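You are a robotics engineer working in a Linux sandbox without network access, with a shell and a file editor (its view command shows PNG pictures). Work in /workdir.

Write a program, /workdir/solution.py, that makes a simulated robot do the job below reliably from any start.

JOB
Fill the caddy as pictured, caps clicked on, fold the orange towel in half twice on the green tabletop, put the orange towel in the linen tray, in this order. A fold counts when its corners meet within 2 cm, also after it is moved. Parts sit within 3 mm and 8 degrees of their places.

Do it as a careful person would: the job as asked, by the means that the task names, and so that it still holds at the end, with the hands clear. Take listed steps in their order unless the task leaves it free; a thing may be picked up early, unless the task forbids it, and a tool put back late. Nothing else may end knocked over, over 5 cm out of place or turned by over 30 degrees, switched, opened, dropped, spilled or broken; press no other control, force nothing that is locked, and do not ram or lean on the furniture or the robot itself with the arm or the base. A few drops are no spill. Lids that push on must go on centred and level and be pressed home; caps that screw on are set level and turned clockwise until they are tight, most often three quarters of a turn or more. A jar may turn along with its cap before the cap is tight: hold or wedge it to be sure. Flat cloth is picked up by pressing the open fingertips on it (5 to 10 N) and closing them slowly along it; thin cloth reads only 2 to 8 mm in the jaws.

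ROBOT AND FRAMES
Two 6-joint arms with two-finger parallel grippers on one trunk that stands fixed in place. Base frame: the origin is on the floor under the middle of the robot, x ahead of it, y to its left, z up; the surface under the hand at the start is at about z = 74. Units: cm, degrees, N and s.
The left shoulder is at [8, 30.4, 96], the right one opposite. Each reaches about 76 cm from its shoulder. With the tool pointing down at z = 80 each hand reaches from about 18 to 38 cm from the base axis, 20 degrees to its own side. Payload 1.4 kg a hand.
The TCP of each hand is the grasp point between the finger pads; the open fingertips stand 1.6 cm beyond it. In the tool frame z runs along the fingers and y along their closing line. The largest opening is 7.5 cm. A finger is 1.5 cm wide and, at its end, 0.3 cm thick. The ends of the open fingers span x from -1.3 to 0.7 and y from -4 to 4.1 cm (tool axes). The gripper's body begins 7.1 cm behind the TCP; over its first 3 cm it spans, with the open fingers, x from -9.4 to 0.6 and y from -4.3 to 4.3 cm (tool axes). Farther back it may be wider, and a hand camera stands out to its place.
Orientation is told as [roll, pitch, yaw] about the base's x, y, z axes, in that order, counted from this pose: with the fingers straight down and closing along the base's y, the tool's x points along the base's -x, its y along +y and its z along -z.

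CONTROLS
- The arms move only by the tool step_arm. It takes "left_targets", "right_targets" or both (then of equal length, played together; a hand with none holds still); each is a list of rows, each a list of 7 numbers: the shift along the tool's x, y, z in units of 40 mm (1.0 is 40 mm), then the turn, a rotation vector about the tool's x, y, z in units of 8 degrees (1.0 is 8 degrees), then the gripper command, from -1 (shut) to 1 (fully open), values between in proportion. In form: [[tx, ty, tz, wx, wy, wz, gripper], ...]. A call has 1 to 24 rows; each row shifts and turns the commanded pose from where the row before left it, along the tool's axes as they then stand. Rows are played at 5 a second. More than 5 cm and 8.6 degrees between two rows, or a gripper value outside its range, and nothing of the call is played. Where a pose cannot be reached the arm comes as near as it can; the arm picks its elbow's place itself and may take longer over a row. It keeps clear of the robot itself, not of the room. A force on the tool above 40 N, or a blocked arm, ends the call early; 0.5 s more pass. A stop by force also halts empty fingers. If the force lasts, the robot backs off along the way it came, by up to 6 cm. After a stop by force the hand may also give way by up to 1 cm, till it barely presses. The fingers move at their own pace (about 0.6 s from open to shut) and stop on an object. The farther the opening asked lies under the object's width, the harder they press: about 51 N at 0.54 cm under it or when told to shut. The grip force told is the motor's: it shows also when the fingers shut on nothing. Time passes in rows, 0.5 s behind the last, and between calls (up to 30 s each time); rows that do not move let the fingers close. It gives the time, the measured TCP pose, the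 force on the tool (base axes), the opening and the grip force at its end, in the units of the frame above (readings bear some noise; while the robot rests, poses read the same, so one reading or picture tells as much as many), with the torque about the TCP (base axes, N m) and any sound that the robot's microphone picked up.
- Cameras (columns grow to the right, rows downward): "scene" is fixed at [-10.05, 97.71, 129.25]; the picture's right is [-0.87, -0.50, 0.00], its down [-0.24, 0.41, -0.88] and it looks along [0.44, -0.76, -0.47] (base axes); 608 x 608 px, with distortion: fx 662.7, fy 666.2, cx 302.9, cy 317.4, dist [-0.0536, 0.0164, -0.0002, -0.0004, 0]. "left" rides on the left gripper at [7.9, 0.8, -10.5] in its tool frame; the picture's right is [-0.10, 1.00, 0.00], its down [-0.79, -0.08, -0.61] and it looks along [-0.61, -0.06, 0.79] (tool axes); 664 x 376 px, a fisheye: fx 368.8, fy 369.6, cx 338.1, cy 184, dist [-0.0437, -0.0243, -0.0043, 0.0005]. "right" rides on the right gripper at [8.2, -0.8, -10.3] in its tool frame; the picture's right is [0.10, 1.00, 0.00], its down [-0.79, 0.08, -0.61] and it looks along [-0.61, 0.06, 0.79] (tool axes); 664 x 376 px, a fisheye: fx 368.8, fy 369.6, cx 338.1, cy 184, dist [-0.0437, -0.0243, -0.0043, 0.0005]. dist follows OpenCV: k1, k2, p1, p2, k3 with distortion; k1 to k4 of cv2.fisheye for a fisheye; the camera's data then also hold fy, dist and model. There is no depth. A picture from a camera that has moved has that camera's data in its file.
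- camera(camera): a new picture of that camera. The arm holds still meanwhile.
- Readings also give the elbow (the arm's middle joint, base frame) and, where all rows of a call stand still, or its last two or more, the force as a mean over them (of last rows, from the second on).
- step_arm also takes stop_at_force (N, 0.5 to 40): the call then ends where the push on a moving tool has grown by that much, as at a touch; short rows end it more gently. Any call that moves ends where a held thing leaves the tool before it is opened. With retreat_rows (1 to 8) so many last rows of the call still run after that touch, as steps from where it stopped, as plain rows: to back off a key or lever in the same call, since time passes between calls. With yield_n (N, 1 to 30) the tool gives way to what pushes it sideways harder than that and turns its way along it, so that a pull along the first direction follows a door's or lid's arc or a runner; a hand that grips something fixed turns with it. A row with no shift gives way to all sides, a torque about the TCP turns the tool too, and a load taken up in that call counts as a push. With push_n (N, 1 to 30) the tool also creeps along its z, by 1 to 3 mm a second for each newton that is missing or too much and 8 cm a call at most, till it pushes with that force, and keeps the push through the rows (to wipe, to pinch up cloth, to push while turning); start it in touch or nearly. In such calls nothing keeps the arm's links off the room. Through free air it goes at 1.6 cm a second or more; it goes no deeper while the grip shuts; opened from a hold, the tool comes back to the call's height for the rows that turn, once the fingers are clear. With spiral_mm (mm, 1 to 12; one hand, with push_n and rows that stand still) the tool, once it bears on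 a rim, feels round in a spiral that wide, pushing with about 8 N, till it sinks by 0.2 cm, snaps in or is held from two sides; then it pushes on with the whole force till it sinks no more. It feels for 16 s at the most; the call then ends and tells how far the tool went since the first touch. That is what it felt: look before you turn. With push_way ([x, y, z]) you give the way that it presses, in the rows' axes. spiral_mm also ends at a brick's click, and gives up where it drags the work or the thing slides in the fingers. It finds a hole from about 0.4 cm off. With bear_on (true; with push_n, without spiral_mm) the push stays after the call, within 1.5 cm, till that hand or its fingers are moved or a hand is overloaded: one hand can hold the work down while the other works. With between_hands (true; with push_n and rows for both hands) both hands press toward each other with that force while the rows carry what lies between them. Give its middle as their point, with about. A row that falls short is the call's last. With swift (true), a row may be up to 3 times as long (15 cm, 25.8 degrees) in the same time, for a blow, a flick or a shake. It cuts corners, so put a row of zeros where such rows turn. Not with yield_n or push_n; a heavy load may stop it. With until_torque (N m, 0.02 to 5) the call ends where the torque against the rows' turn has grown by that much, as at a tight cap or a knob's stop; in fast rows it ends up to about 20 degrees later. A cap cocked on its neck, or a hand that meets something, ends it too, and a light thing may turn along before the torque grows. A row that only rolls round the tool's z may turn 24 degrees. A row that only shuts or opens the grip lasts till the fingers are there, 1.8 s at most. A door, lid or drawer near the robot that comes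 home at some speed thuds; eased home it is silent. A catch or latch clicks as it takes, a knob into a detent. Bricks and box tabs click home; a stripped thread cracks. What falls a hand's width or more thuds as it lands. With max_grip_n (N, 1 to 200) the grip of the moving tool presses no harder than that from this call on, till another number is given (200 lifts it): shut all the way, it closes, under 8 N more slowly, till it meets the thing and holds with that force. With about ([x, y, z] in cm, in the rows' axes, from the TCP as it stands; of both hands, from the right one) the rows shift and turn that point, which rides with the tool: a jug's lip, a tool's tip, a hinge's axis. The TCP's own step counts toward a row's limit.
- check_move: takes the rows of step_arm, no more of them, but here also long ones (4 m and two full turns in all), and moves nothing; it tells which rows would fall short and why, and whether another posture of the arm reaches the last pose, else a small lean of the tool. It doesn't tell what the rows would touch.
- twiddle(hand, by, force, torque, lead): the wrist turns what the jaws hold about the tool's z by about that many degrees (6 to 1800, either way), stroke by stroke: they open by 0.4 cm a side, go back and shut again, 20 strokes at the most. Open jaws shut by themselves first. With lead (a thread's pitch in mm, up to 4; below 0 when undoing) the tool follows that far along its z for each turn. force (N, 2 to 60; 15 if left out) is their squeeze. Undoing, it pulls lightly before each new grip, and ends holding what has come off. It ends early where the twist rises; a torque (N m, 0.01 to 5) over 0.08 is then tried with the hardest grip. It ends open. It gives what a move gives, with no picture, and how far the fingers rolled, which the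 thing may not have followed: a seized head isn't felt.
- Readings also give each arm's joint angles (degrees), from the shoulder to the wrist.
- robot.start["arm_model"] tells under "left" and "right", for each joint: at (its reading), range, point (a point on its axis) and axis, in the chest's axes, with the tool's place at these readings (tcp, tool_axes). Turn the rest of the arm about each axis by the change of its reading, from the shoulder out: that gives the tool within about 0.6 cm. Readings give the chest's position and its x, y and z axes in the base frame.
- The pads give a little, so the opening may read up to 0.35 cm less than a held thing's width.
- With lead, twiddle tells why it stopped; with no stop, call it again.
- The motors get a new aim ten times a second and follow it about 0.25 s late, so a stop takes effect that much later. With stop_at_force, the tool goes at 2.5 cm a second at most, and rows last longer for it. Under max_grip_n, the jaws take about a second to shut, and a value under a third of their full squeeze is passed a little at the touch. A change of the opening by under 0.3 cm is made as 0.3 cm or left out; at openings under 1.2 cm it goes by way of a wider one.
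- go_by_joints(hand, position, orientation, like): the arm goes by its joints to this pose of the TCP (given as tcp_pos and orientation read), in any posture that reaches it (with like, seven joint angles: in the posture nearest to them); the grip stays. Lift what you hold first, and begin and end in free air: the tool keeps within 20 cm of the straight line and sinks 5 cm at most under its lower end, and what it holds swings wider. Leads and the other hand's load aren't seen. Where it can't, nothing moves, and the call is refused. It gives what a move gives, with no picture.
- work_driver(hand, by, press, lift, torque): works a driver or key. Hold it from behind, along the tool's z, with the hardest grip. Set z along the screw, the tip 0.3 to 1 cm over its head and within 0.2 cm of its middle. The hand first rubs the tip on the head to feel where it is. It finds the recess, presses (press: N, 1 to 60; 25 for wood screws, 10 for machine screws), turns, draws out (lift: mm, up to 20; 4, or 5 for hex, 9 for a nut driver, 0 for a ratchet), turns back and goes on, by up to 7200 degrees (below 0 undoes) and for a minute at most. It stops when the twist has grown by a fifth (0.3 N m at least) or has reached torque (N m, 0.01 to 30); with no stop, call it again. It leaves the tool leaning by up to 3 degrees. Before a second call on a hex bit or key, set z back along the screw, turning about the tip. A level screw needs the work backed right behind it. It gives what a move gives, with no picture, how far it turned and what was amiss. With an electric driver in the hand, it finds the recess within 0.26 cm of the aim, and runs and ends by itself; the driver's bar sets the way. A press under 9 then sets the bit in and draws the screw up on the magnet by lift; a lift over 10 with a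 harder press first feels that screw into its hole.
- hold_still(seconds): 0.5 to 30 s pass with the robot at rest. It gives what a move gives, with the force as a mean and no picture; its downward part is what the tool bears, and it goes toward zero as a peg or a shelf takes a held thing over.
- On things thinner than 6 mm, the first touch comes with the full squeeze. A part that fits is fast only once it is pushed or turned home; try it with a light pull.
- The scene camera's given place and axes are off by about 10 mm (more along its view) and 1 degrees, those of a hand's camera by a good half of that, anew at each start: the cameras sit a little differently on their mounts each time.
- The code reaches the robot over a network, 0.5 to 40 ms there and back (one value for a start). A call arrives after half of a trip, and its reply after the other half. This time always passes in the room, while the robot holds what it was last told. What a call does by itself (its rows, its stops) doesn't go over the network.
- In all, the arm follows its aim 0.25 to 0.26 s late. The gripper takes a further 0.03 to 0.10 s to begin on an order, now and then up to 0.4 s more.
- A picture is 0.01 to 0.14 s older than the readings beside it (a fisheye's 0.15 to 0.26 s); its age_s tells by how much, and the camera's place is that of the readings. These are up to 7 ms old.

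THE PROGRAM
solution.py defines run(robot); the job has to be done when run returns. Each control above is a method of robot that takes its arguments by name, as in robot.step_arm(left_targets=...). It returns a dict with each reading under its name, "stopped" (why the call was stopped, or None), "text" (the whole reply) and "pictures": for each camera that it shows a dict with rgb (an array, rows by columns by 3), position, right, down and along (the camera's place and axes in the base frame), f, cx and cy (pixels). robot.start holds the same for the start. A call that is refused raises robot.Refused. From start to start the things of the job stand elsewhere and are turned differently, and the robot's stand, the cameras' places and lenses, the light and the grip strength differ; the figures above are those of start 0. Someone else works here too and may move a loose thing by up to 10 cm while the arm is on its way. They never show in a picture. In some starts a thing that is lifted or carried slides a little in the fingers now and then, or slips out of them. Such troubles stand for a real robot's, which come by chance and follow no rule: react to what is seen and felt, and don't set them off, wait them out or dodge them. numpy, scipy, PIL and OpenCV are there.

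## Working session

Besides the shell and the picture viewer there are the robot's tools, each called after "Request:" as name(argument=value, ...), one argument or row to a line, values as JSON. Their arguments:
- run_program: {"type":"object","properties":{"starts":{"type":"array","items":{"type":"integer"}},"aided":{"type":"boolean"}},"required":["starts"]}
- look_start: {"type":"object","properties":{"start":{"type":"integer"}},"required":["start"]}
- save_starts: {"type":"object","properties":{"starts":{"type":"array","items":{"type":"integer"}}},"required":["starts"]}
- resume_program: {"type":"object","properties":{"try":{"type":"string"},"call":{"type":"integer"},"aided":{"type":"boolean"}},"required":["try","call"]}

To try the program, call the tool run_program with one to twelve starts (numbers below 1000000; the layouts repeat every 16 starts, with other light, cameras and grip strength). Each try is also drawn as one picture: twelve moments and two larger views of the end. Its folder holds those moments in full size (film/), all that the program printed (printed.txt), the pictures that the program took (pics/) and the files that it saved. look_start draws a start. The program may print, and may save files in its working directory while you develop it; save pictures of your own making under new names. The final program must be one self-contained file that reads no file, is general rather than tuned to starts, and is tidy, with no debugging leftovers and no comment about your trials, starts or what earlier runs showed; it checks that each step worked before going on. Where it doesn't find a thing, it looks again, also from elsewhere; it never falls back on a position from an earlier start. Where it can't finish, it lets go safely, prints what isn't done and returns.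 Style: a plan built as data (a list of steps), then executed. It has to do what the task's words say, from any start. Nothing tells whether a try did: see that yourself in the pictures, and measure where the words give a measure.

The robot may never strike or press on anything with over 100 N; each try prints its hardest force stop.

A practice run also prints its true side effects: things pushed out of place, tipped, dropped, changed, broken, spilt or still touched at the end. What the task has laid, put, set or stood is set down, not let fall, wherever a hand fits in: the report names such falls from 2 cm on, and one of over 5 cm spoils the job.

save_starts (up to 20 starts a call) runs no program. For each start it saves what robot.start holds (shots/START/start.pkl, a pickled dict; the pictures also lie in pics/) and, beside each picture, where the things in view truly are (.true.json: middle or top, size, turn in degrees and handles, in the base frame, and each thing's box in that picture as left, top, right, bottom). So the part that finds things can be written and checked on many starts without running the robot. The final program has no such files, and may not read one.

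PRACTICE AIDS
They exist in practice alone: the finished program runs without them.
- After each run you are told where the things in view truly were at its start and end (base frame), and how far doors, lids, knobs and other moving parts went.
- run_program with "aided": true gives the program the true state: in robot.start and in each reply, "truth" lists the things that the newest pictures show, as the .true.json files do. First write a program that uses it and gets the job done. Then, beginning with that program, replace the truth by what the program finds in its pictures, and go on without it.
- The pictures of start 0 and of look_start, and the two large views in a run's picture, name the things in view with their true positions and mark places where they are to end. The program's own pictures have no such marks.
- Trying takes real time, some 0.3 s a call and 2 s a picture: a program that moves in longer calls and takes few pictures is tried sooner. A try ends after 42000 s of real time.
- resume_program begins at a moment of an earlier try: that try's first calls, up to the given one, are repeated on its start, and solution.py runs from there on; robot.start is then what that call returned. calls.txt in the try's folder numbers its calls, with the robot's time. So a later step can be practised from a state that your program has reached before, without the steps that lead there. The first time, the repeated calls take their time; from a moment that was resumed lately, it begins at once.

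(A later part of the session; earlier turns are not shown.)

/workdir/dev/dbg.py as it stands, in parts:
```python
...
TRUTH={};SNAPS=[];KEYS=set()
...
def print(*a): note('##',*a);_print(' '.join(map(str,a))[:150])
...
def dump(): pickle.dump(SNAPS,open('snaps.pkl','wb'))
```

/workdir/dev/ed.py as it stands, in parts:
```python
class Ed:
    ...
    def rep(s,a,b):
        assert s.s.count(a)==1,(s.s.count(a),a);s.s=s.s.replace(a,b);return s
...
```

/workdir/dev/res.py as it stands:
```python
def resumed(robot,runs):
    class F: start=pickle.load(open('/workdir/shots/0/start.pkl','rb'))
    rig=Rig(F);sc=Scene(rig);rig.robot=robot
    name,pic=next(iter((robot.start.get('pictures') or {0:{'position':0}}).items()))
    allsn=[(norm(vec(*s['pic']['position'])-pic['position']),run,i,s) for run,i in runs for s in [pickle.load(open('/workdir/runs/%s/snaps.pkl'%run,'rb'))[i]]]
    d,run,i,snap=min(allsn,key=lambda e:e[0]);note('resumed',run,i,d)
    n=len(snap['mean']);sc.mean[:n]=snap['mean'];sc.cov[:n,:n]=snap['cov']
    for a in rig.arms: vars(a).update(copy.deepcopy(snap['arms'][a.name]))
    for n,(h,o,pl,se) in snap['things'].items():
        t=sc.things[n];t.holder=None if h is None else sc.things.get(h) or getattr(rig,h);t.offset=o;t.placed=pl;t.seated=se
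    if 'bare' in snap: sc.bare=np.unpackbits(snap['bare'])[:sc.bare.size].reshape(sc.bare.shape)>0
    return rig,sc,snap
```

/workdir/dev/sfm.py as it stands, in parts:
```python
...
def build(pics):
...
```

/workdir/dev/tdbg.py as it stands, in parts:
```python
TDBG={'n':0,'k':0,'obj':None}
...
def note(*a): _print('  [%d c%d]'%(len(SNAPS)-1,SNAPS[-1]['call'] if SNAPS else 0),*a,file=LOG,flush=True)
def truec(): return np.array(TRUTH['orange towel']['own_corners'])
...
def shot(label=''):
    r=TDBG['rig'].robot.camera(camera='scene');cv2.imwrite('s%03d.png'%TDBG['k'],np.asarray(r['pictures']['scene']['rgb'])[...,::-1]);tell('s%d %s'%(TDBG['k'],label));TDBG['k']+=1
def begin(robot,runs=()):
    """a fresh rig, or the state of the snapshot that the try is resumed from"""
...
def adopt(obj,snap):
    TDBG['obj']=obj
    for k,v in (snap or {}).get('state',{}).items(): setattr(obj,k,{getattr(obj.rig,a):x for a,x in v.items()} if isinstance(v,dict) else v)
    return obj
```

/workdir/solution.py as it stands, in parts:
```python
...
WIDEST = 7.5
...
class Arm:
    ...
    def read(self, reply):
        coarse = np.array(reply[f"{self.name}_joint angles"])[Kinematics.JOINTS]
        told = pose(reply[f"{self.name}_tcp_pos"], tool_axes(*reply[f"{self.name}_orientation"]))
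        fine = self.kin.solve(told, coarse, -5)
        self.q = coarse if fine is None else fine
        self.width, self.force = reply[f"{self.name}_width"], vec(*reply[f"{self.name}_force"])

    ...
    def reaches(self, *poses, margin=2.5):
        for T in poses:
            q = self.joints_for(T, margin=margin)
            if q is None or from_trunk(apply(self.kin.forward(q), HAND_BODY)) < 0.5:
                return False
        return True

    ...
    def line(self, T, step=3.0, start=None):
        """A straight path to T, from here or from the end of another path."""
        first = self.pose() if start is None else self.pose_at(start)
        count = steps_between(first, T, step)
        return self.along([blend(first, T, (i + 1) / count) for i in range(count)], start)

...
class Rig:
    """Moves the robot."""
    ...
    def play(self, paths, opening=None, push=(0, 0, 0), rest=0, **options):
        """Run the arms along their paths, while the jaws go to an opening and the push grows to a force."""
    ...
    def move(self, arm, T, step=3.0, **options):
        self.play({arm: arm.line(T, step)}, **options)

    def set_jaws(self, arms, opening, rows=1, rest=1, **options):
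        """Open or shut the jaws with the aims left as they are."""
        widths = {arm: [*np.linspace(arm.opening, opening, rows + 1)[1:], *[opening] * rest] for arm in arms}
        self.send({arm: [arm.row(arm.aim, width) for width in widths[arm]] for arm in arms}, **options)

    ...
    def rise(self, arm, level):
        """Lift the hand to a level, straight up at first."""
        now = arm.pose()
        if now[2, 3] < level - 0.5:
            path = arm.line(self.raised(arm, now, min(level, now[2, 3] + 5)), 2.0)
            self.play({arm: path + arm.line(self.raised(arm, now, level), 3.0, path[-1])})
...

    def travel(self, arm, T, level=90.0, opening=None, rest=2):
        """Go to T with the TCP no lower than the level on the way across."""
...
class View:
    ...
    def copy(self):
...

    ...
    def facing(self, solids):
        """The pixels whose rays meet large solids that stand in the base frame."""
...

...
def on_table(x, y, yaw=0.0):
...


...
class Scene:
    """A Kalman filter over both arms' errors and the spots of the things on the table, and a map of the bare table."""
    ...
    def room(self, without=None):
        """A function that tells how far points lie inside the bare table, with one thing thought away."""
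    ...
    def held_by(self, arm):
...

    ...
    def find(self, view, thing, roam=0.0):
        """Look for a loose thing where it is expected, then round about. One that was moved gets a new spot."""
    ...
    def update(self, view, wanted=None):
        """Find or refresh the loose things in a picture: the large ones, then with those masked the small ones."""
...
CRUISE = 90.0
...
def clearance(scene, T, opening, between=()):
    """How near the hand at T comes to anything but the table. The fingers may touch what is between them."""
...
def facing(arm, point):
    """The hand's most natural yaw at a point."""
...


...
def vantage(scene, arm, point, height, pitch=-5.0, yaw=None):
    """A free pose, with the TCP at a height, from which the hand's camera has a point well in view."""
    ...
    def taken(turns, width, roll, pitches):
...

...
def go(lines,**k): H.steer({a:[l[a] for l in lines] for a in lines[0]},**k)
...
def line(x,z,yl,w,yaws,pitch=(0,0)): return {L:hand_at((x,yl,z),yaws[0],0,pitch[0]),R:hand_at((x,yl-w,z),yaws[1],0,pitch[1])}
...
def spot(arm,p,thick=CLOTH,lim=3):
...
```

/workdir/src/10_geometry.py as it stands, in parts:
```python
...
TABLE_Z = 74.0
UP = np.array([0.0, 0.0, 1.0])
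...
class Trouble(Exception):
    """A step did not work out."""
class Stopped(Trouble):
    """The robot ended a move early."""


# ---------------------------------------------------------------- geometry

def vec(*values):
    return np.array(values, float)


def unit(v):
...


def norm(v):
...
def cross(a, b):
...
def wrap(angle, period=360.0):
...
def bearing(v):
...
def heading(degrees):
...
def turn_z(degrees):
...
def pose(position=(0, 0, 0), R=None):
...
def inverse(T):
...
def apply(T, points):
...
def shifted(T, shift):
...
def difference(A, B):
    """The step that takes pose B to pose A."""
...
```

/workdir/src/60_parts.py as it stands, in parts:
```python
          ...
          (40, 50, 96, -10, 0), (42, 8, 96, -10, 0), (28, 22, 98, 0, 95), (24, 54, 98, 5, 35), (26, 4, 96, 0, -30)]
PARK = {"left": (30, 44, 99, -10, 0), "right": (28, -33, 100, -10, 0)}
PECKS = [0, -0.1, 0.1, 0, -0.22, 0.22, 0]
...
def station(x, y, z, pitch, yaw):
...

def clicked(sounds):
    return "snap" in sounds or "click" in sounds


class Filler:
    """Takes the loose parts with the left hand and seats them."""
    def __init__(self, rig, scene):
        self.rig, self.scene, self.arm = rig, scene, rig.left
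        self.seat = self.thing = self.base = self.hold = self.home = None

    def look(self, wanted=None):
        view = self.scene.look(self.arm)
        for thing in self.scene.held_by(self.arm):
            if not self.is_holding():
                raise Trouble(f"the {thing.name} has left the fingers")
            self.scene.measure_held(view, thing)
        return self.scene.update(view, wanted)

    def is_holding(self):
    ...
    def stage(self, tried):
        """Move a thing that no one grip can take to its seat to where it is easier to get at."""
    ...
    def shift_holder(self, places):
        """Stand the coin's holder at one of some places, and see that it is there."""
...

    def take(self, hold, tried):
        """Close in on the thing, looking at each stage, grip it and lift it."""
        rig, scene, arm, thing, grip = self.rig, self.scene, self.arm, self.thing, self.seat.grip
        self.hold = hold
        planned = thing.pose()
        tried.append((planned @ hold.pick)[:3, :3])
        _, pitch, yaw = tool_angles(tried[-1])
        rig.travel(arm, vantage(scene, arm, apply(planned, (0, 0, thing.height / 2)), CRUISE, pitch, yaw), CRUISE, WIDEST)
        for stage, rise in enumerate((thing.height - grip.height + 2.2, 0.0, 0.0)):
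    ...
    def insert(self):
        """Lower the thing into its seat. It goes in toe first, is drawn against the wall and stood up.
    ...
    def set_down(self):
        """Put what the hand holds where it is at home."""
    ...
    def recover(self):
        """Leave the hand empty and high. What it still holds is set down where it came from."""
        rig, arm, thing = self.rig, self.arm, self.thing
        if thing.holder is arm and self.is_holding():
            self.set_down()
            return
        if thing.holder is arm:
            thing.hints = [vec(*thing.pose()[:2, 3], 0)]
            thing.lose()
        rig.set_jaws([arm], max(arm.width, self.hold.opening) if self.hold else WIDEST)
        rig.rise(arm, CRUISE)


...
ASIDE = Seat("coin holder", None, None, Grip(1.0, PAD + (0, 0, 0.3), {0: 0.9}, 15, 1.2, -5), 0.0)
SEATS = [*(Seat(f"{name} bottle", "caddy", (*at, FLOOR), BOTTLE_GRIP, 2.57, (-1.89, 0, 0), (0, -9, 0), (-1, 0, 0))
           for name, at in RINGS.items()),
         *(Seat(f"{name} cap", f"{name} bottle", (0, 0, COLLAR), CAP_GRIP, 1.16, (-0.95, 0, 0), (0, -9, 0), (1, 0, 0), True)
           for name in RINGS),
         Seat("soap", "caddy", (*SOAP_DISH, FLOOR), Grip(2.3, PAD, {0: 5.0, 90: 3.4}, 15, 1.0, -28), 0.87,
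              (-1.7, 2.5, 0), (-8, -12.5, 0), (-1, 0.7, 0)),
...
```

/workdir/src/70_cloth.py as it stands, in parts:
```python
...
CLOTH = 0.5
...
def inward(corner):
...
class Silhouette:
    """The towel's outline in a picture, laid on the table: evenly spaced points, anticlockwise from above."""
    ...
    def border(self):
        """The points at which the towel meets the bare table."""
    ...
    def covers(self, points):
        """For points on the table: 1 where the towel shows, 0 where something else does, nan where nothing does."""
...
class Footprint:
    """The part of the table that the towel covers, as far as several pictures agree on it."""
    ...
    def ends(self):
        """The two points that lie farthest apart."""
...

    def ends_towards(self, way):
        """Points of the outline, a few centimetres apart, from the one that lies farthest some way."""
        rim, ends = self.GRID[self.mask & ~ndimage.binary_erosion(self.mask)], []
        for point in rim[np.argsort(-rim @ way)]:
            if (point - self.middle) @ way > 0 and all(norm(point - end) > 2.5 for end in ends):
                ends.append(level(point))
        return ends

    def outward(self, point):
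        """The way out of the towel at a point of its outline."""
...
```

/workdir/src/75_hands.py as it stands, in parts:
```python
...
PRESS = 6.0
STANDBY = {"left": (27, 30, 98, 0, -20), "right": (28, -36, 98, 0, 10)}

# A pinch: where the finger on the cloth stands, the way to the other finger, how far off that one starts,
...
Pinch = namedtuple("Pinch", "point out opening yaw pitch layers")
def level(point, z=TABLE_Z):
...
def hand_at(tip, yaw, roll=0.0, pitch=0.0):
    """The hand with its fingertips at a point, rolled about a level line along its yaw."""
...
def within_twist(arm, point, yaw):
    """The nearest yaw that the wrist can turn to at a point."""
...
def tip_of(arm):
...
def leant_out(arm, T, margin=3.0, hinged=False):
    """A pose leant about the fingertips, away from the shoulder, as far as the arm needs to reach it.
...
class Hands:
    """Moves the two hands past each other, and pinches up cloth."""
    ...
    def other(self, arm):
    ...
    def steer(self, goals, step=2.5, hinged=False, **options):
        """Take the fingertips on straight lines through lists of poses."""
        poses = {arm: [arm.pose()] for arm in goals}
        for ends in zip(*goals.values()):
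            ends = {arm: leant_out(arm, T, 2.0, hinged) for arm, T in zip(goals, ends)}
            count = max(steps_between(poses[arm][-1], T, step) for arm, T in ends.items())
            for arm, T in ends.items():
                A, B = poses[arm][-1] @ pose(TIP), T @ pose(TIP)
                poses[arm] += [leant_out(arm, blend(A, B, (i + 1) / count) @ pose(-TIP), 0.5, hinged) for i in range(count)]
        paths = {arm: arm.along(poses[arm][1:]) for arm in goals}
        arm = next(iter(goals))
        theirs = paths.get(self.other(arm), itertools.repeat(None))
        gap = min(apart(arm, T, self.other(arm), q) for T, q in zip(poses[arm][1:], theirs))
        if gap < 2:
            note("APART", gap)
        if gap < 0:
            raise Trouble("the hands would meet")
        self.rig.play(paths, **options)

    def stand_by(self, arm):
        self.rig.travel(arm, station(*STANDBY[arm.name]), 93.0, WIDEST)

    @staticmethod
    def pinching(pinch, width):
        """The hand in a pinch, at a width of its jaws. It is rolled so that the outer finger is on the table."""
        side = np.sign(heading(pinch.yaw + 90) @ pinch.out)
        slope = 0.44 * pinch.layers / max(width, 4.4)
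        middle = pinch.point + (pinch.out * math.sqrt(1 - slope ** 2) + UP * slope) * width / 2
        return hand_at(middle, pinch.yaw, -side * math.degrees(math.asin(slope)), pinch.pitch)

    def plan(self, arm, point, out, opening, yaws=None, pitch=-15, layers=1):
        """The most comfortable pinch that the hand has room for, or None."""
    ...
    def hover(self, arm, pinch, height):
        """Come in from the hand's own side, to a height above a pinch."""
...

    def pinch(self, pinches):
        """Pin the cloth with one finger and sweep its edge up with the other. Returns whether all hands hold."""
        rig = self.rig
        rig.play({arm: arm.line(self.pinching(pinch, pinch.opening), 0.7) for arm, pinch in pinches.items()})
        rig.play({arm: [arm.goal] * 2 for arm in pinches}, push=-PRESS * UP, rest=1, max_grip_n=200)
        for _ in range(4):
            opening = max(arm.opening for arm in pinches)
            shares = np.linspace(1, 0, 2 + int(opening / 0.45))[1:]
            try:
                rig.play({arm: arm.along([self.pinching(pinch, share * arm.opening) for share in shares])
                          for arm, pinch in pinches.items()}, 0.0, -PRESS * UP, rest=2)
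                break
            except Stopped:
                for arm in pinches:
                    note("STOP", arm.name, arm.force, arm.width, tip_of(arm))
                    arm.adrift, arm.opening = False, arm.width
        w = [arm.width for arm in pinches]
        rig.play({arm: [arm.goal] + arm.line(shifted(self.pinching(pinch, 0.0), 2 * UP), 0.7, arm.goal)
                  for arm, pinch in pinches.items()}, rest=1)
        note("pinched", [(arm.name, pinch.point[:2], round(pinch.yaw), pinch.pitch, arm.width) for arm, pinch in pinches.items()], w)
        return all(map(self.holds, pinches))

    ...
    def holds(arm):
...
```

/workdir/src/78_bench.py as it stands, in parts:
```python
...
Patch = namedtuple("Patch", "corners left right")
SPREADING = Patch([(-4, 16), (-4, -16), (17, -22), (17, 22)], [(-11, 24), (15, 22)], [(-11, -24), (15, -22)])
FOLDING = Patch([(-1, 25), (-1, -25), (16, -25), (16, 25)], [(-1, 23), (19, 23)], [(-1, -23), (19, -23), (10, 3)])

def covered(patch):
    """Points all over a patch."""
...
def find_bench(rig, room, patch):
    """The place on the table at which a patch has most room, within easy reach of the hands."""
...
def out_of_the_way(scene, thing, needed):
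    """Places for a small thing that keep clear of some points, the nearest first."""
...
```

```bash
cd /workdir && cat > src/80_towel.py <<'E'
# ---------------------------------------------------------------- folding the towel

LENGTH, BREADTH = 49.5, 30.0

# How far inside the edge a corner and a folded end are pinched, and how far they reach beyond the fingers when let go.
CORNER_DEPTH, CORNER_INSET, CORNER_FLAP = 3.8, 1.5, 3.8
END_DEPTH, END_FLAP = 5.3, 4.2

# The hands' ways, as distances and heights: over the folding bench, and short of the last place in the tray.
DOWN_AND_BACK = [(17, 26.8), (7, 22.8), (-1, 16.5), (-3, 12.5), (1, 10), (6, 7)]
INTO_TRAY = [(20.3, 21.7), (12.5, 19.7), (7.5, 16), (3.5, 10), (0.8, 5), (0, 2.6)]

OVERVIEW = {"left": [(30, 22, 98, 0, -70), (42, 8, 96, -10, 0), (25, 2, 96, 0, -20), (22, 24, 98, 5, 0)],
            "right": [(32, -8, 96, -5, 50), (38, -2, 93, -12, 30), (28, -30, 100, 5, -20), (32, -45, 95, 10, 0),
                      (24, -18, 98, 5, 20), (44, -24, 97, -15, 0), (30, -50, 100, 0, -35), (27, -42, 100, 8, 0)]}


class Folder:
    """Spreads the towel with both hands, folds it twice and lays it in the tray."""

    def __init__(self, rig, scene):
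        self.rig, self.scene, self.hands = rig, scene, Hands(rig, scene)
        self.arms = self.left, self.right = rig.arms
        self.spreading = self.folding = self.middle = self.spine = None
        self.span, self.taken = 0.0, {arm: None for arm in self.arms}

    # ---- looking

    def survey(self):
        """Find the tray, the towel and the room to work in."""
        scene, seen = self.scene, []
        for arm in self.arms:
            for count, place in enumerate(OVERVIEW[arm.name]):
                if (count < 6 or not scene.tray.found) and arm.reaches(station(*place)):
                    self.rig.travel(arm, station(*place), 93.0, WIDEST)
                    view = scene.look(arm)
                    seen.append(Silhouette(view))
                    scene.update(view.copy())
            self.hands.stand_by(arm)
        self.middle, room = Footprint(seen).middle, scene.room(scene.things["coin holder"])
        self.spreading, self.folding = (find_bench(self.rig, room, patch) for patch in (SPREADING, FOLDING))
        note("benches", [(T[:2, 3], round(bearing(T[:3, 0])), round(room(apply(T, covered(p))).min(), 1)) for T, p in ((self.spreading, SPREADING), (self.folding, FOLDING))], self.middle, scene.tray.spot)

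    def needed(self):
        """Points of the table that the towel will pass over."""
        heap = self.middle + 9 * np.array([heading(way) for way in range(0, 360, 30)])
        return np.vstack([heap, apply(self.spreading, covered(SPREADING)), apply(self.folding, covered(FOLDING))])

    def view(self, arm, point, yaw, height=CRUISE):
        self.rig.travel(arm, vantage(self.scene, arm, level(point), height, 0, yaw), min(height, CRUISE), WIDEST)
        return Silhouette(self.scene.look(arm))

    def footprint(self):
        """Look at the towel from several sides."""
        seen = []
        for arm, yaws in ((self.right, (10, 75)), (self.left, (-65,))):
            self.hands.stand_by(self.hands.other(arm))
            for yaw in yaws:
                seen.append(self.view(arm, self.middle, yaw, 94.0))
                self.middle = Footprint(seen).middle
        self.hands.stand_by(self.left)
        return Footprint(seen)

    def corner_near(self, arm, point, within, flaw=0.75, fits=lambda corner: True):
        """The plainest corner that a hand's camera shows near a point, or None."""
        corners = Silhouette(self.scene.look(arm)).corners()
        note("corners", arm.name, point[:2], [(c.point[:2].round(1).tolist(), round(c.angle), round(float(c.flaw), 2), round(bearing(inward(c)))) for c in corners if c.flaw < 1.5 and norm(c.point - level(point)) < within + 4])
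        corners = [c for c in corners if c.flaw < flaw and norm(c.point - level(point)) < within and fits(c)]
        return min(corners, key=lambda c: c.flaw + 0.3 * norm(c.point - level(point)) / within, default=None)

    def find_folded(self, arm, length):
        """The frame of the folded towel, with x towards its open side. It has to be a rectangle of some length."""
        self.hands.stand_by(self.hands.other(arm))
        seen = []
        for yaw in (0, -35 * arm.side, 25 * arm.side):
            seen.append(self.view(arm, self.middle - 3 * heading(yaw), yaw, 89 + length / 5))
            middle, along, size, filled = Footprint(seen).rectangle()
            note("rectangle", middle, along, size, filled)
            self.middle = middle
            if abs(size[0] - length - 0.5) < 3.5 and abs(size[1] - BREADTH / 2 - 1.5) < 3.5 and filled > 0.8:
                return on_table(*middle[:2], wrap(bearing(along) + 90, 180))
        raise Undone("the towel does not lie folded")

    # ---- holding

    def corner_pinch(self, arm, corner):
        """The pinch that takes a corner over the edge that runs towards the other hand."""
        along = corner.edges[0 if arm is self.left else 1]
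        into = arm.side * cross(UP, along)
        point = corner.point + CORNER_DEPTH * into + CORNER_INSET * along
        return self.hands.plan(arm, point, -into, CORNER_DEPTH + 1.2, [bearing(along)], 0)

    def take_corner(self, arm, corner):
        """Pinch up a corner after a close look at it. Returns whether the hand has it."""
        pinch = self.corner_pinch(arm, corner)
        if pinch is not None:
            self.hands.hover(arm, pinch, 2.5)
            corner = self.corner_near(arm, corner.point, 3.0, 0.9)
            pinch = corner and self.corner_pinch(arm, corner)
        self.taken[arm] = corner if pinch is not None and self.hands.pinch(arm, pinch) else None
        return self.taken[arm] is not None

    def take_end(self, arm, footprint, way):
        """Pinch the towel up where it reaches farthest some way. Returns the pinch."""
        self.taken[arm], room, failures = None, self.scene.room(), 0
        for end in footprint.ends_towards(way):
            out, depth = footprint.outward(end), (4.5, 6.0)[failures % 2]
            pinch = room(end[None])[0] > 1.5 and self.hands.plan(arm, end - depth * out, out, depth + 1.2, pitch=-5)
            if pinch and failures < 3:
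                self.hands.hover(arm, pinch, 5.0)
                if Silhouette(self.scene.look(arm)).covers(pinch.point[None])[0] == 0:
                    raise Trouble("the towel has been moved")
                if self.hands.pinch(arm, pinch):
                    return pinch
                failures += 1
        raise Trouble(f"the {arm.name} hand gets no hold of the towel")

    def held(self, bench, ahead, height, slack=0.0):
        """Both hands' poses with the towel between them, over a bench."""
        poses = {}
        for arm in self.arms:
            tip = apply(bench, (ahead, arm.side * (self.span - slack) / 2, height))
            yaw = bearing(bench[:3, 0]) - (90 * arm.side if self.taken[arm] else 0)
            poses[arm] = hand_at(tip, within_twist(arm, tip, yaw))
        return poses

    def carry(self, stages, step=2.5, **options):
        self.hands.steer({arm: [stage[arm] for stage in stages] for arm in stages[0]}, step, **options)
        if not all(map(self.hands.holds, stages[0])):
            raise Trouble("the towel has left the fingers")

    def between_hands(self):
        return norm(tip_of(self.left) - tip_of(self.right))

    def stretch(self):
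        """Lift the towel and draw the hands apart until it holds them back."""
        self.span = max(self.between_hands(), 24.0)
        self.carry([{arm: shifted(arm.pose(), 10 * UP) for arm in self.arms}, self.held(self.spreading, 2, 34)])
        while self.span - self.between_hands() < 1.2 and self.span < 60:
            self.span += 2.5
            self.carry([self.held(self.spreading, 2, 34)], rest=1)
        note("span", self.span, self.between_hands())
        self.span = self.between_hands() + 0.5

    def recover(self):
        """Leave the hands empty and high. What they hold is lowered onto the table first."""
        for arm in self.arms:
            if arm.adrift:
                self.rig.rise(arm, arm.pose()[2, 3] + 3)
        holding = [arm for arm in self.arms if self.hands.holds(arm)]
        try:
            if len(holding) == 1:
                self.hands.stand_by(self.hands.other(holding[0]))
            if any(tip_of(arm)[2] > TABLE_Z + 5 for arm in holding):
                self.span, height = min(self.between_hands(), 30.0), tip_of(holding[0])[2] - TABLE_Z
                stages = self.held(self.spreading, -2, max(height, 15)), self.held(self.spreading, 12, 4)
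                self.hands.steer({arm: [stage[arm] for stage in stages] for arm in holding})
        finally:
            self.rig.set_jaws(self.arms, 5.0, rest=3)
            for arm in self.arms:
                self.rig.rise(arm, CRUISE)

    # ---- spreading

    def lay_out(self, hang):
        """Draw the hanging towel down onto the table, so that its free corners trail and lie flat."""
        bench, narrower = self.spreading, max(1.5, self.span - 40)
        self.carry([self.held(bench, -12, hang + 4, 1.5)], rest=6)
        shot("hang")
        self.carry([self.held(bench, -12, hang + 2, 1.5), self.held(bench, 6, hang - 4, 1.5),
                    self.held(bench, 15, hang - 12, 1 + narrower / 3), self.held(bench, 15, 4, narrower)], 2.0, rest=1)
        shot("laid")

    def regrip(self, arm):
        """Take the corner that trails on a hand's side or, if it is not plain, the end there."""
        bench = self.spreading
        expected = apply(bench, (0, arm.side * 20, 0))
        self.rig.travel(arm, vantage(self.scene, arm, expected, 88.0, 0, -30 * arm.side), 88.0, WIDEST)
        corner = self.corner_near(arm, expected, 13.0, fits=lambda c: inward(c) @ bench[:3, 0] > 0.2)
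        if corner is None or not self.take_corner(arm, corner):
            footprint = Footprint([self.view(arm, expected, -30 * arm.side)])
            self.take_end(arm, footprint, bench[:3, :3] @ unit(vec(-1, 0.8 * arm.side, 0)))

    def has_long_edge(self):
        """Whether the hands hold one layer each, taken at the two ends of a long edge that lay flat."""
        left, right = self.taken[self.left], self.taken[self.right]
        if left is None or right is None or max(arm.width for arm in self.arms) > 0.58:
            return False
        edge = right.point - left.point
        straight = min(left.edges[0] @ unit(edge), -right.edges[1] @ unit(edge)) > 0.9
        return straight and abs(norm(edge) - LENGTH) < 2.5 and abs(self.span + 1.7 - LENGTH) < 2.5

    def spread(self):
        """Get the two corners of a long edge into the hands.

        Held by its ends, the towel hangs over a diagonal, and its other corners trail when it is laid out.
        When one hand has changed over to the trailing corner on its side, the hands have a long edge.
        From then on both change over, until they have taken an edge that lay flat.
        """
        footprint = self.footprint()
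        left_end, right_end = sorted(footprint.ends(), key=lambda end: -end[1])
        way = unit(unit(left_end - right_end) + vec(0, 0.3, 0))
        pinch = self.take_end(self.right, footprint, -way)
        self.carry([{self.right: hand_at(level(left_end + (8, -24, 0), 84.0), pinch.yaw)}])
        self.take_end(self.left, footprint, way)
        self.middle, turns = apply(self.spreading, (8, 0, 0)), itertools.cycle(self.arms)
        for count in range(7):
            self.stretch()
            if self.has_long_edge():
                return
            diagonal = count == 0 or self.span > LENGTH + 1.5
            self.lay_out(22.0 if diagonal else 25.0)
            changing = [next(turns)] if diagonal else self.arms
            self.rig.set_jaws(changing, WIDEST, rest=3)
            self.hands.steer({arm: [shifted(arm.pose(), 11 * UP)] for arm in changing})
            for arm in changing:
                self.regrip(arm)
        raise Trouble("the towel will not spread")

    # ---- the first fold

    def over(self, corners, short, height):
        """The pinches that hold the long edge taut, some way short of two corners on the table."""
        middle, along = sum(corners.values()) / 2, unit(corners[self.left] - corners[self.right])
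        out, pinches = cross(along, UP), {}
        for arm in self.arms:
            point = middle - short * out + arm.side * self.span / 2 * along + height * UP
            pinches[arm] = Pinch(point, out, 6.0, within_twist(arm, point, bearing(-arm.side * along)), 0, 0)
        return pinches

    def carry_to(self, pinches, step):
        self.carry([{arm: Hands.pinching(pinch, 0.0) for arm, pinch in pinches.items()}], step, rest=2)

    def find_corners(self, expected, within):
        corners = {arm: self.corner_near(arm, expected[arm], within, 0.95) for arm in self.arms}
        if None in corners.values() or abs(norm(corners[self.left].point - corners[self.right].point) - LENGTH) > 2.5:
            return None
        return {arm: corner.point for arm, corner in corners.items()}

    def lay_lower_half(self):
        """Lay the lower half of the hanging towel on the table, towards the robot. Returns its two corners."""
        bench = self.folding
        for sink in (0.0, 0.8, -0.8):
            self.carry([self.held(bench, 17, BREADTH)], hinged=True, rest=6)
            shot("hang")
            self.carry([self.held(bench, ahead, height - sink) for ahead, height in DOWN_AND_BACK], 1.5, hinged=True, rest=2)
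            shot("back")
            corners = self.find_corners({arm: apply(bench, (BREADTH / 2, arm.side * LENGTH / 2, 0)) for arm in self.arms}, 6.0)
            if corners:
                return corners
            self.carry([self.held(bench, 6, 20)], hinged=True)
        raise Undone("the towel's corners do not lie flat")

    def fold_lengthwise(self):
        """Bring the held edge onto the other long edge."""
        if not all(map(self.hands.holds, self.arms)):
            raise Undone("the towel is not in the hands")
        self.middle = apply(self.folding, (BREADTH / 4, 0, 0))
        corners = self.lay_lower_half()
        self.carry_to(self.over(corners, CORNER_FLAP + 2, 3.5), 1.0)
        pinches = self.over(self.find_corners(corners, 2.0) or corners, CORNER_FLAP, 1.8)
        self.carry_to(pinches, 0.7)
        [self.scene.look(arm) for arm in self.arms]; tell("there")
        self.hands.let_go(pinches)
        shot("folded")

    # ---- the second fold

    def yaw_at(self, end):
        """The way to the open side of the folded towel, from the frame of an end."""
        return bearing(end[:3, 1] * (end[:3, 1] @ self.folding[:3, 0]))

    def astride(self, end, out, height, yaw=None):
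        """The hand over the middle line of the folded towel, closing along it."""
        return hand_at(apply(end, (out, 0, height)), self.yaw_at(end) if yaw is None else yaw)

    def find_end(self, arm, end, within, layers=2):
        """Where an end of the folded towel is. Its frame lies in its middle, with x pointing out of the cloth."""
        x, y, _ = apply(inverse(end), Silhouette(self.scene.look(arm), layers * CLOTH).border()).T
        side = np.sign(end[:3, 1] @ self.folding[:3, 0])
        across = x[(np.abs(x) < within) & (np.abs(y - 1.5 * side) < 4.5)]
        beside = y[(np.abs(x + 4) < 2.5) & (np.abs(y - side * BREADTH / 4) < within)]
        note("end", arm.name, end[:2, 3], len(across), len(beside), [np.percentile(v, (10, 50, 90)) for v in (across, beside) if len(v)])
        if min(len(across), len(beside)) < 8:
            return None
        return end @ pose((np.median(across), np.median(beside) - side * BREADTH / 4, 0))

    def take_middle_of(self, arm, end, layers):
        """Look at an end of the folded towel and pinch it up. Returns where it was."""
        self.rig.travel(arm, leant_out(arm, self.astride(end, -2.5, 9)), 86.0, WIDEST)
        end = self.find_end(arm, end, 3.5, layers)
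        if end is None:
            raise Trouble("the towel has been moved")
        pinches = (self.hands.plan(arm, apply(end, (-END_DEPTH, 0, 0)), end[:3, 0], opening, [self.yaw_at(end)], 0, layers)
                   for opening in (WIDEST, 7.0, 6.5, 6.1))
        pinch = next(filter(None, pinches), None)
        if pinch is None:
            raise Undone(f"the {arm.name} hand has no room beside the towel")
        self.hands.steer({arm: [shifted(Hands.pinching(pinch, pinch.opening), 3.5 * UP)]}, opening=pinch.opening, rest=1)
        if not self.hands.pinch(arm, pinch):
            raise Trouble("the fingers missed the towel")
        return end

    def fold_across(self):
        """Lay one end of the strip on the other, with the hand that has the shorter way."""
        arm = self.left if self.middle[1] > 0.5 else self.right
        strip = self.find_folded(arm, LENGTH)
        end, goal = (strip @ pose((0, way * LENGTH / 2, 0), turn_z(90 * way)) for way in (arm.side, -arm.side))
        end = self.take_middle_of(arm, end, 2)
        self.carry([{arm: self.astride(end, *stage)} for stage in ((-11, 9), (-21, 14), (-31, 13))], 1.2, rest=2)
        for within, short, height in ((4.0, 11, 8.5), (1.5, END_FLAP, 3.2)):
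            seen = self.find_end(arm, goal, within)
            goal = goal if seen is None else seen
            self.carry([{arm: self.astride(goal, -short, height)}], 1.1, rest=2)
        self.hands.let_go({arm: Pinch(apply(goal, (-END_FLAP, 0, 3.0)), goal[:3, 0], 6.5, self.yaw_at(goal), 0, 0)})
        self.middle, self.spine = apply(goal, (-LENGTH / 4, 0, 0)), arm.side
        shot("across")
        self.rig.rise(arm, 86.0)

    # ---- into the tray

    def find_tray(self):
        arm, tray = self.right, self.scene.tray
        for turn in (0, 40, -40):
            middle = tray.pose()[:3, 3] if tray.found else vec(46, -45, TABLE_Z)
            self.rig.travel(arm, vantage(self.scene, arm, middle, 94.0, -10, facing(arm, middle) + turn), 93.0, WIDEST)
            if self.scene.find(self.scene.look(arm), tray, 14.0):
                return on_table(*tray.spot[:2], wrap(tray.spot[2], 180))
        raise Trouble("the tray is not to be found")

    def put_in_tray(self):
        """Lift the towel by its spine and draw it down into the tray, corners first, so that its layers close up."""
        arm = self.right
        spine = self.find_folded(arm, LENGTH / 2) @ pose((0, self.spine * LENGTH / 4, 0), turn_z(90 * self.spine))
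        tray = self.find_tray()
        spine = self.take_middle_of(arm, spine, 3.4)
        tell("spine")
        self.carry([{arm: self.astride(spine, *stage)} for stage in ((-7, 8), (-12, 16), (-18, 23), (-19, 29))], 1.5, hinged=True)
        yaw = bearing(tray[:3, 0]) - 90
        goal = tray @ pose((self.spine * 7.7, 0, 0.4), turn_z(90 * self.spine - 90))
        self.carry([{arm: self.astride(goal, -INTO_TRAY[0][0], 29, yaw)}], 1.5, hinged=True, rest=6)
        shot("over")
        self.carry([{arm: self.astride(goal, -short, height, yaw)} for short, height in INTO_TRAY], 1.2, hinged=True)
        self.hands.let_go({arm: Pinch(apply(goal, (0, 0, 2.0)), goal[:3, 0], 5.5, yaw, 0, 2)})
        shot("in tray")
        self.middle = tray[:3, 3]
        lying = apply(inverse(tray), Footprint([self.view(arm, self.middle, yaw + 40, 94.0)]).points)
        note("lying", lying.min(axis=0), lying.max(axis=0))
        if (np.abs(lying[:, :2]) < (16.5, 11.5)).all(axis=1).mean() < 0.95:
            raise Trouble("the towel hangs over the tray's rim")
E
cat > src/90_plan.py <<'E'
# ---------------------------------------------------------------- the plan

# A step: its name, how it is done, how the hands are made safe when it fails, how often it may fail,
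# the step that it builds on, and the step to go back to when the earlier work has come undone.
Step = namedtuple("Step", "name action recover tries needs restart", defaults=(2, None, None))


def plan(rig):
    scene = Scene(rig)
    filler, folder = Filler(rig, scene), Folder(rig, scene)
    return [
        Step("look over the table", filler.begin, filler.recover),
        *(Step(f"seat the {seat.thing}", functools.partial(filler.fill, seat), filler.recover) for seat in SEATS),
        Step("find the towel", folder.survey, folder.recover),
        Step("make room for the towel", lambda: filler.make_room(folder.needed()), filler.recover, 2, "find the towel"),
        Step("spread the towel", folder.spread, folder.recover, 5, "find the towel"),
        Step("fold the towel once", folder.fold_lengthwise, folder.recover, 5, "spread the towel", "spread the towel"),
        Step("fold the towel again", folder.fold_across, folder.recover, 5, "fold the towel once", "spread the towel"),
        Step("put the towel in the tray", folder.put_in_tray, folder.recover, 5, "fold the towel again", "spread the towel"),
        Step("put the coin holder back", filler.put_back, filler.recover),
        Step("take the hands away", filler.finish, filler.recover),
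    ]


def attempt(name, action):
    """Do something, and return what went wrong, if anything did."""
    try:
        action()
    except Exception as trouble:
        print(f"{name}: {trouble}")
        note(" < ".join(f"{f.name}:{f.lineno}" for f in __import__("traceback").extract_tb(trouble.__traceback__)[::-1]))
        return trouble
    return None


def execute(steps):
    """Work through the steps. Returns the names of those that are not done."""
    names = [step.name for step in steps]
    done, failures, index = {None}, dict.fromkeys(names, 0), 0
    while index < len(steps):
        step, index = steps[index], index + 1
        if step.needs not in done:
            continue
        note("STEP", step.name)
        trouble = attempt(step.name, step.action)
        if trouble is None:
            done.add(step.name)
            continue
        attempt("let go", step.recover)
        failures[step.name] += 1
        if failures[step.name] < step.tries:
            index = names.index(step.restart if isinstance(trouble, Undone) else step.name)
            done -= set(names[index:])
    return [name for name in names if name not in done]


def run(robot):
    left_over = execute(plan(Rig(robot)))
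    print("Not done: " + "; ".join(left_over) if left_over else "All done.")
E
cat dev/e11.py; python3 - <<'P'
import sys,re;sys.path.insert(0,'dev')
from ed import Ed
with Ed('src/10_geometry.py') as e:
    e.rep('''    """The robot ended a move early."""
''','''    """The robot ended a move early."""


class Undone(Trouble):
    """The work that a step builds on has to be done again."""
''')
with Ed('src/60_parts.py') as e:
    e.rep('"right": (28, -33, 100, -10, 0)}','"right": (28, -42, 99, -10, 0)}')
    e.rep("self.hold = self.home = None\n","self.hold = self.home = self.holder_was = None\n")
    e.rep('''def clicked(sounds):''','''def park(rig, arm):
    place = station(*PARK[arm.name])
    if arm.adrift or arm.opening < WIDEST or norm(difference(arm.pose(), place)[:3]) > 2:
        rig.travel(arm, place, 93.0, WIDEST)


def clicked(sounds):''')
    e.rep('''    def look(self, wanted=None):''','''    def begin(self):
        park(self.rig, self.rig.right)
        self.survey()

    def finish(self):
        for arm in self.rig.arms:
            park(self.rig, arm)

    def look(self, wanted=None):''')
    e.rep('''    def take(self, hold, tried):''','''    def make_room(self, needed):
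        """Stand the coin's holder aside if it is near some points of the table."""
        holder = self.scene.things[ASIDE.thing]
        self.survey([holder], 0)
        if holder.found and np.linalg.norm(needed - holder.pose()[:3, 3], axis=1).min() < 7:
            self.holder_was = holder.pose() if self.holder_was is None else self.holder_was
            self.shift_holder(out_of_the_way(self.scene, holder, needed))

    def put_back(self):
        if self.holder_was is not None:
            park(self.rig, self.rig.right)
            self.shift_holder([self.holder_was])

    def take(self, hold, tried):''')
    e.rep("        if thing.holder is arm and self.is_holding():\n            self.set_down()\n            return\n        if thing.holder is arm:","        if self.scene.held_by(arm) and self.is_holding():\n            self.set_down()\n            return\n        if self.scene.held_by(arm):")
with Ed('src/70_cloth.py') as e:
    e.rep('''    def ends_towards(self, way):''','''    def rectangle(self):
        """The smallest rectangle around it: its middle, the way and the lengths of its sides, and how well it is filled."""
        corners = np.pad(cv2.boxPoints(cv2.minAreaRect(self.points[:, :2].astype(np.float32))), ((0, 0), (0, 1))).astype(float)
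        long, short = sorted((corners[1] - corners[0], corners[2] - corners[1]), key=norm, reverse=True)
        size = norm(long) + 0.3, norm(short) + 0.3
        return level(corners.mean(axis=0)), unit(long), size, self.area / (size[0] * size[1])

    def ends_towards(self, way):''')
with Ed('src/78_bench.py') as e:
    e.rep("FOLDING = Patch([(-1, 25), (-1, -25), (16, -25), (16, 25)], [(-1, 23), (19, 23)], [(-1, -23), (19, -23), (10, 3)])","FOLDING = Patch([(0, 25), (0, -25), (17, -25), (17, 25)], [(-3, 23), (17, 23)], [(-3, -23), (17, -23), (8, 3)])")
s=open('src/75_hands.py').read()
a=s.index("    def pinch(self, pinches):");b=s.index("    @staticmethod\n    def holds")
s=s[:a]+'''    def pinch(self, arm, pinch):
        """Pin the cloth with one finger and sweep its edge up with the other. Returns whether the hand holds it."""
        rig = self.rig
        rig.move(arm, self.pinching(pinch, pinch.opening), 0.7)
        rig.play({arm: [arm.goal] * 2}, push=-PRESS * UP, rest=1, max_grip_n=200)
        for _ in range(4):
            widths = np.linspace(arm.opening, 0, 2 + int(arm.opening / 0.45))[1:]
            try:
                rig.play({arm: arm.along([self.pinching(pinch, width) for width in widths])}, 0.0, -PRESS * UP, rest=2)
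                break
            except Stopped:
                note("STOP", arm.name, arm.force, arm.width, tip_of(arm))
                arm.adrift, arm.opening = False, arm.width
        rig.play({arm: [arm.goal] + arm.line(shifted(self.pinching(pinch, 0.0), 2 * UP), 0.7, arm.goal)}, rest=1)
        note("pinched", arm.name, pinch.point[:2], round(pinch.yaw), pinch.pitch, arm.width)
        return self.holds(arm)

    def let_go(self, pinches):
        """Open as the pinches were shut, so that the inner fingers stay put and the edges fall flat. Then rise."""
        opening = min(pinch.opening for pinch in pinches.values())
        widths = np.linspace(0, opening, 11)[1:]
        self.rig.play({arm: arm.along([leant_out(arm, self.pinching(pinch, width), 0.5) for width in widths])
                       for arm, pinch in pinches.items()}, opening, rest=4)
        self.steer({arm: [shifted(arm.pose(), 3 * UP)] for arm in pinches}, 1.0, rest=2)

'''+s[b:]
s=s.replace('STANDBY = {"left": (27, 30, 98, 0, -20), "right": (28, -36, 98, 0, 10)}\n','').replace('''    def stand_by(self, arm):
        self.rig.travel(arm, station(*STANDBY[arm.name]), 93.0, WIDEST)''','''    def stand_by(self, arm):
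        park(self.rig, arm)''')
s=s.replace('''            raise Trouble("the hands would meet")
''','''            raise Trouble("the hands would meet")
        for arm in goals:
            gaps = [clearance(self.scene, T, arm.opening, (self.scene.tray,)) for T in poses[arm]]
            if min(gaps) < 1:
                note("NEAR", arm.name, min(gaps), poses[arm][np.argmin(gaps)][:3, 3])
            if min(gaps) < min(gaps[0], 0) - 0.5:
                raise Trouble(f"something is in the {arm.name} hand's way")
''')
open('src/75_hands.py','w').write(s)
P
cat > dev/full.py <<'E'
def gap():
    C=truec()[:,:2];return round(float(cdist(C,C).max()),1)
_tell=tell
def tell(label=''): _tell(label+(' MAX %s'%gap() if 'orange towel' in TRUTH and gap()<12 else ''))
_finit=Folder.__init__
def _finit2(self,*a): _finit(self,*a);adopt(self,TDBG.get('snap'))
Folder.__init__=_finit2
def go_on(robot,runs=(),first=None,last=None,tries=None):
    global Scene
    rig,sc,snap=begin(robot,runs);TDBG['snap']=snap;S=Scene;Scene=lambda r:sc;steps=plan(rig);Scene=S;n=[s.name for s in steps]
    steps=steps[n.index(first) if first else 0:n.index(last)+1 if last else None];n=[s.name for s in steps]
    steps=[s._replace(needs=s.needs if s.needs in n else None,tries=tries or s.tries) for s in steps]
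    try: print('left:',execute(steps))
    finally: dump()
E
cat > dev/fb.sh <<'E'
#!/bin/bash
# fb.sh "args of go_on" : the whole program with logging
cd /workdir; echo "def run(robot): go_on(robot,$1)" > dev/_run.py; dev/build.sh dev/dbg.py dev/res.py dev/tdbg.py dev/full.py dev/_run.py
E
chmod +x dev/fb.sh; dev/fb.sh "tries=2"; python3 -m pyflakes solution.py 2>/dev/null | head
```

```text
def run(robot):
    rig=Rig(robot);sc=Scene(rig);F=Filler(rig,sc);arm=rig.left
    try:
        for a in rig.arms: rig.settle(a)
        rig.travel(rig.right,station(*PARK['right']),95)
        F.survey()
        for seat in SEATS:
            note(seat.thing)
            try: F.fill(seat);note('TRUE rel',tru(seat.thing)-tru(seat.base),TRUTH.get(NAMES[seat.thing],{}).get('tilt'),'caddy',tru('caddy'))
            except Trouble as e: print('TROUBLE',e)
    finally: dump()
```

```bash
cd /workdir && wc -l src/*.py && cat dev/fb.sh dev/build.sh dev/full.py && cat src/90_plan.py
```

```text
   138 src/10_geometry.py
   346 src/20_arm.py
   310 src/30_vision.py
   102 src/35_things.py
   270 src/40_scene.py
   155 src/50_reach.py
   348 src/60_parts.py
   138 src/70_cloth.py
   137 src/75_hands.py
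    37 src/78_bench.py
   350 src/80_towel.py
    59 src/90_plan.py
  2390 total
#!/bin/bash
# fb.sh "args of go_on" : the whole program with logging
cd /workdir; echo "def run(robot): go_on(robot,$1)" > dev/_run.py; dev/build.sh dev/dbg.py dev/res.py dev/tdbg.py dev/full.py dev/_run.py
#!/bin/bash
# dev/build.sh [dev files...] : src + extras -> solution.py
cd /workdir
python3 - "$@" <<'P'
import sys,glob
fs=sorted(glob.glob('src/*.py'))+sys.argv[1:]
open('solution.py','w').write('\n\n\n'.join(open(f).read().strip('\n') for f in fs)+'\n')
compile(open('solution.py').read(),'solution.py','exec')
P
def gap():
    C=truec()[:,:2];return round(float(cdist(C,C).max()),1)
_tell=tell
def tell(label=''): _tell(label+(' MAX %s'%gap() if 'orange towel' in TRUTH and gap()<12 else ''))
_finit=Folder.__init__
def _finit2(self,*a): _finit(self,*a);adopt(self,TDBG.get('snap'))
Folder.__init__=_finit2
def go_on(robot,runs=(),first=None,last=None,tries=None):
    global Scene
    rig,sc,snap=begin(robot,runs);TDBG['snap']=snap;S=Scene;Scene=lambda r:sc;steps=plan(rig);Scene=S;n=[s.name for s in steps]
    steps=steps[n.index(first) if first else 0:n.index(last)+1 if last else None];n=[s.name for s in steps]
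    steps=[s._replace(needs=s.needs if s.needs in n else None,tries=tries or s.tries) for s in steps]
    try: print('left:',execute(steps))
    finally: dump()
# ---------------------------------------------------------------- the plan

# A step: its name, how it is done, how the hands are made safe when it fails, how often it may fail,
# the step that it builds on, and the step to go back to when the earlier work has come undone.
Step = namedtuple("Step", "name action recover tries needs restart", defaults=(2, None, None))


def plan(rig):
    scene = Scene(rig)
    filler, folder = Filler(rig, scene), Folder(rig, scene)
    return [
        Step("look over the table", filler.begin, filler.recover),
        *(Step(f"seat the {seat.thing}", functools.partial(filler.fill, seat), filler.recover) for seat in SEATS),
        Step("find the towel", folder.survey, folder.recover),
        Step("make room for the towel", lambda: filler.make_room(folder.needed()), filler.recover, 2, "find the towel"),
        Step("spread the towel", folder.spread, folder.recover, 5, "find the towel"),
        Step("fold the towel once", folder.fold_lengthwise, folder.recover, 5, "spread the towel", "spread the towel"),
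        Step("fold the towel again", folder.fold_across, folder.recover, 5, "fold the towel once", "spread the towel"),
        Step("put the towel in the tray", folder.put_in_tray, folder.recover, 5, "fold the towel again", "spread the towel"),
        Step("put the coin holder back", filler.put_back, filler.recover),
        Step("take the hands away", filler.finish, filler.recover),
    ]


def attempt(name, action):
    """Do something, and return what went wrong, if anything did."""
    try:
        action()
    except Exception as trouble:
        print(f"{name}: {trouble}")
        note(" < ".join(f"{f.name}:{f.lineno}" for f in __import__("traceback").extract_tb(trouble.__traceback__)[::-1]))
        return trouble
    return None


def execute(steps):
    """Work through the steps. Returns the names of those that are not done."""
    names = [step.name for step in steps]
    done, failures, index = {None}, dict.fromkeys(names, 0), 0
    while index < len(steps):
        step, index = steps[index], index + 1
        if step.needs not in done:
            continue
        note("STEP", step.name)
        trouble = attempt(step.name, step.action)
        if trouble is None:
            done.add(step.name)
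            continue
        attempt("let go", step.recover)
        failures[step.name] += 1
        if failures[step.name] < step.tries:
            index = names.index(step.restart if isinstance(trouble, Undone) else step.name)
            done -= set(names[index:])
    return [name for name in names if name not in done]


def run(robot):
    left_over = execute(plan(Rig(robot)))
    print("Not done: " + "; ".join(left_over) if left_over else "All done.")
```

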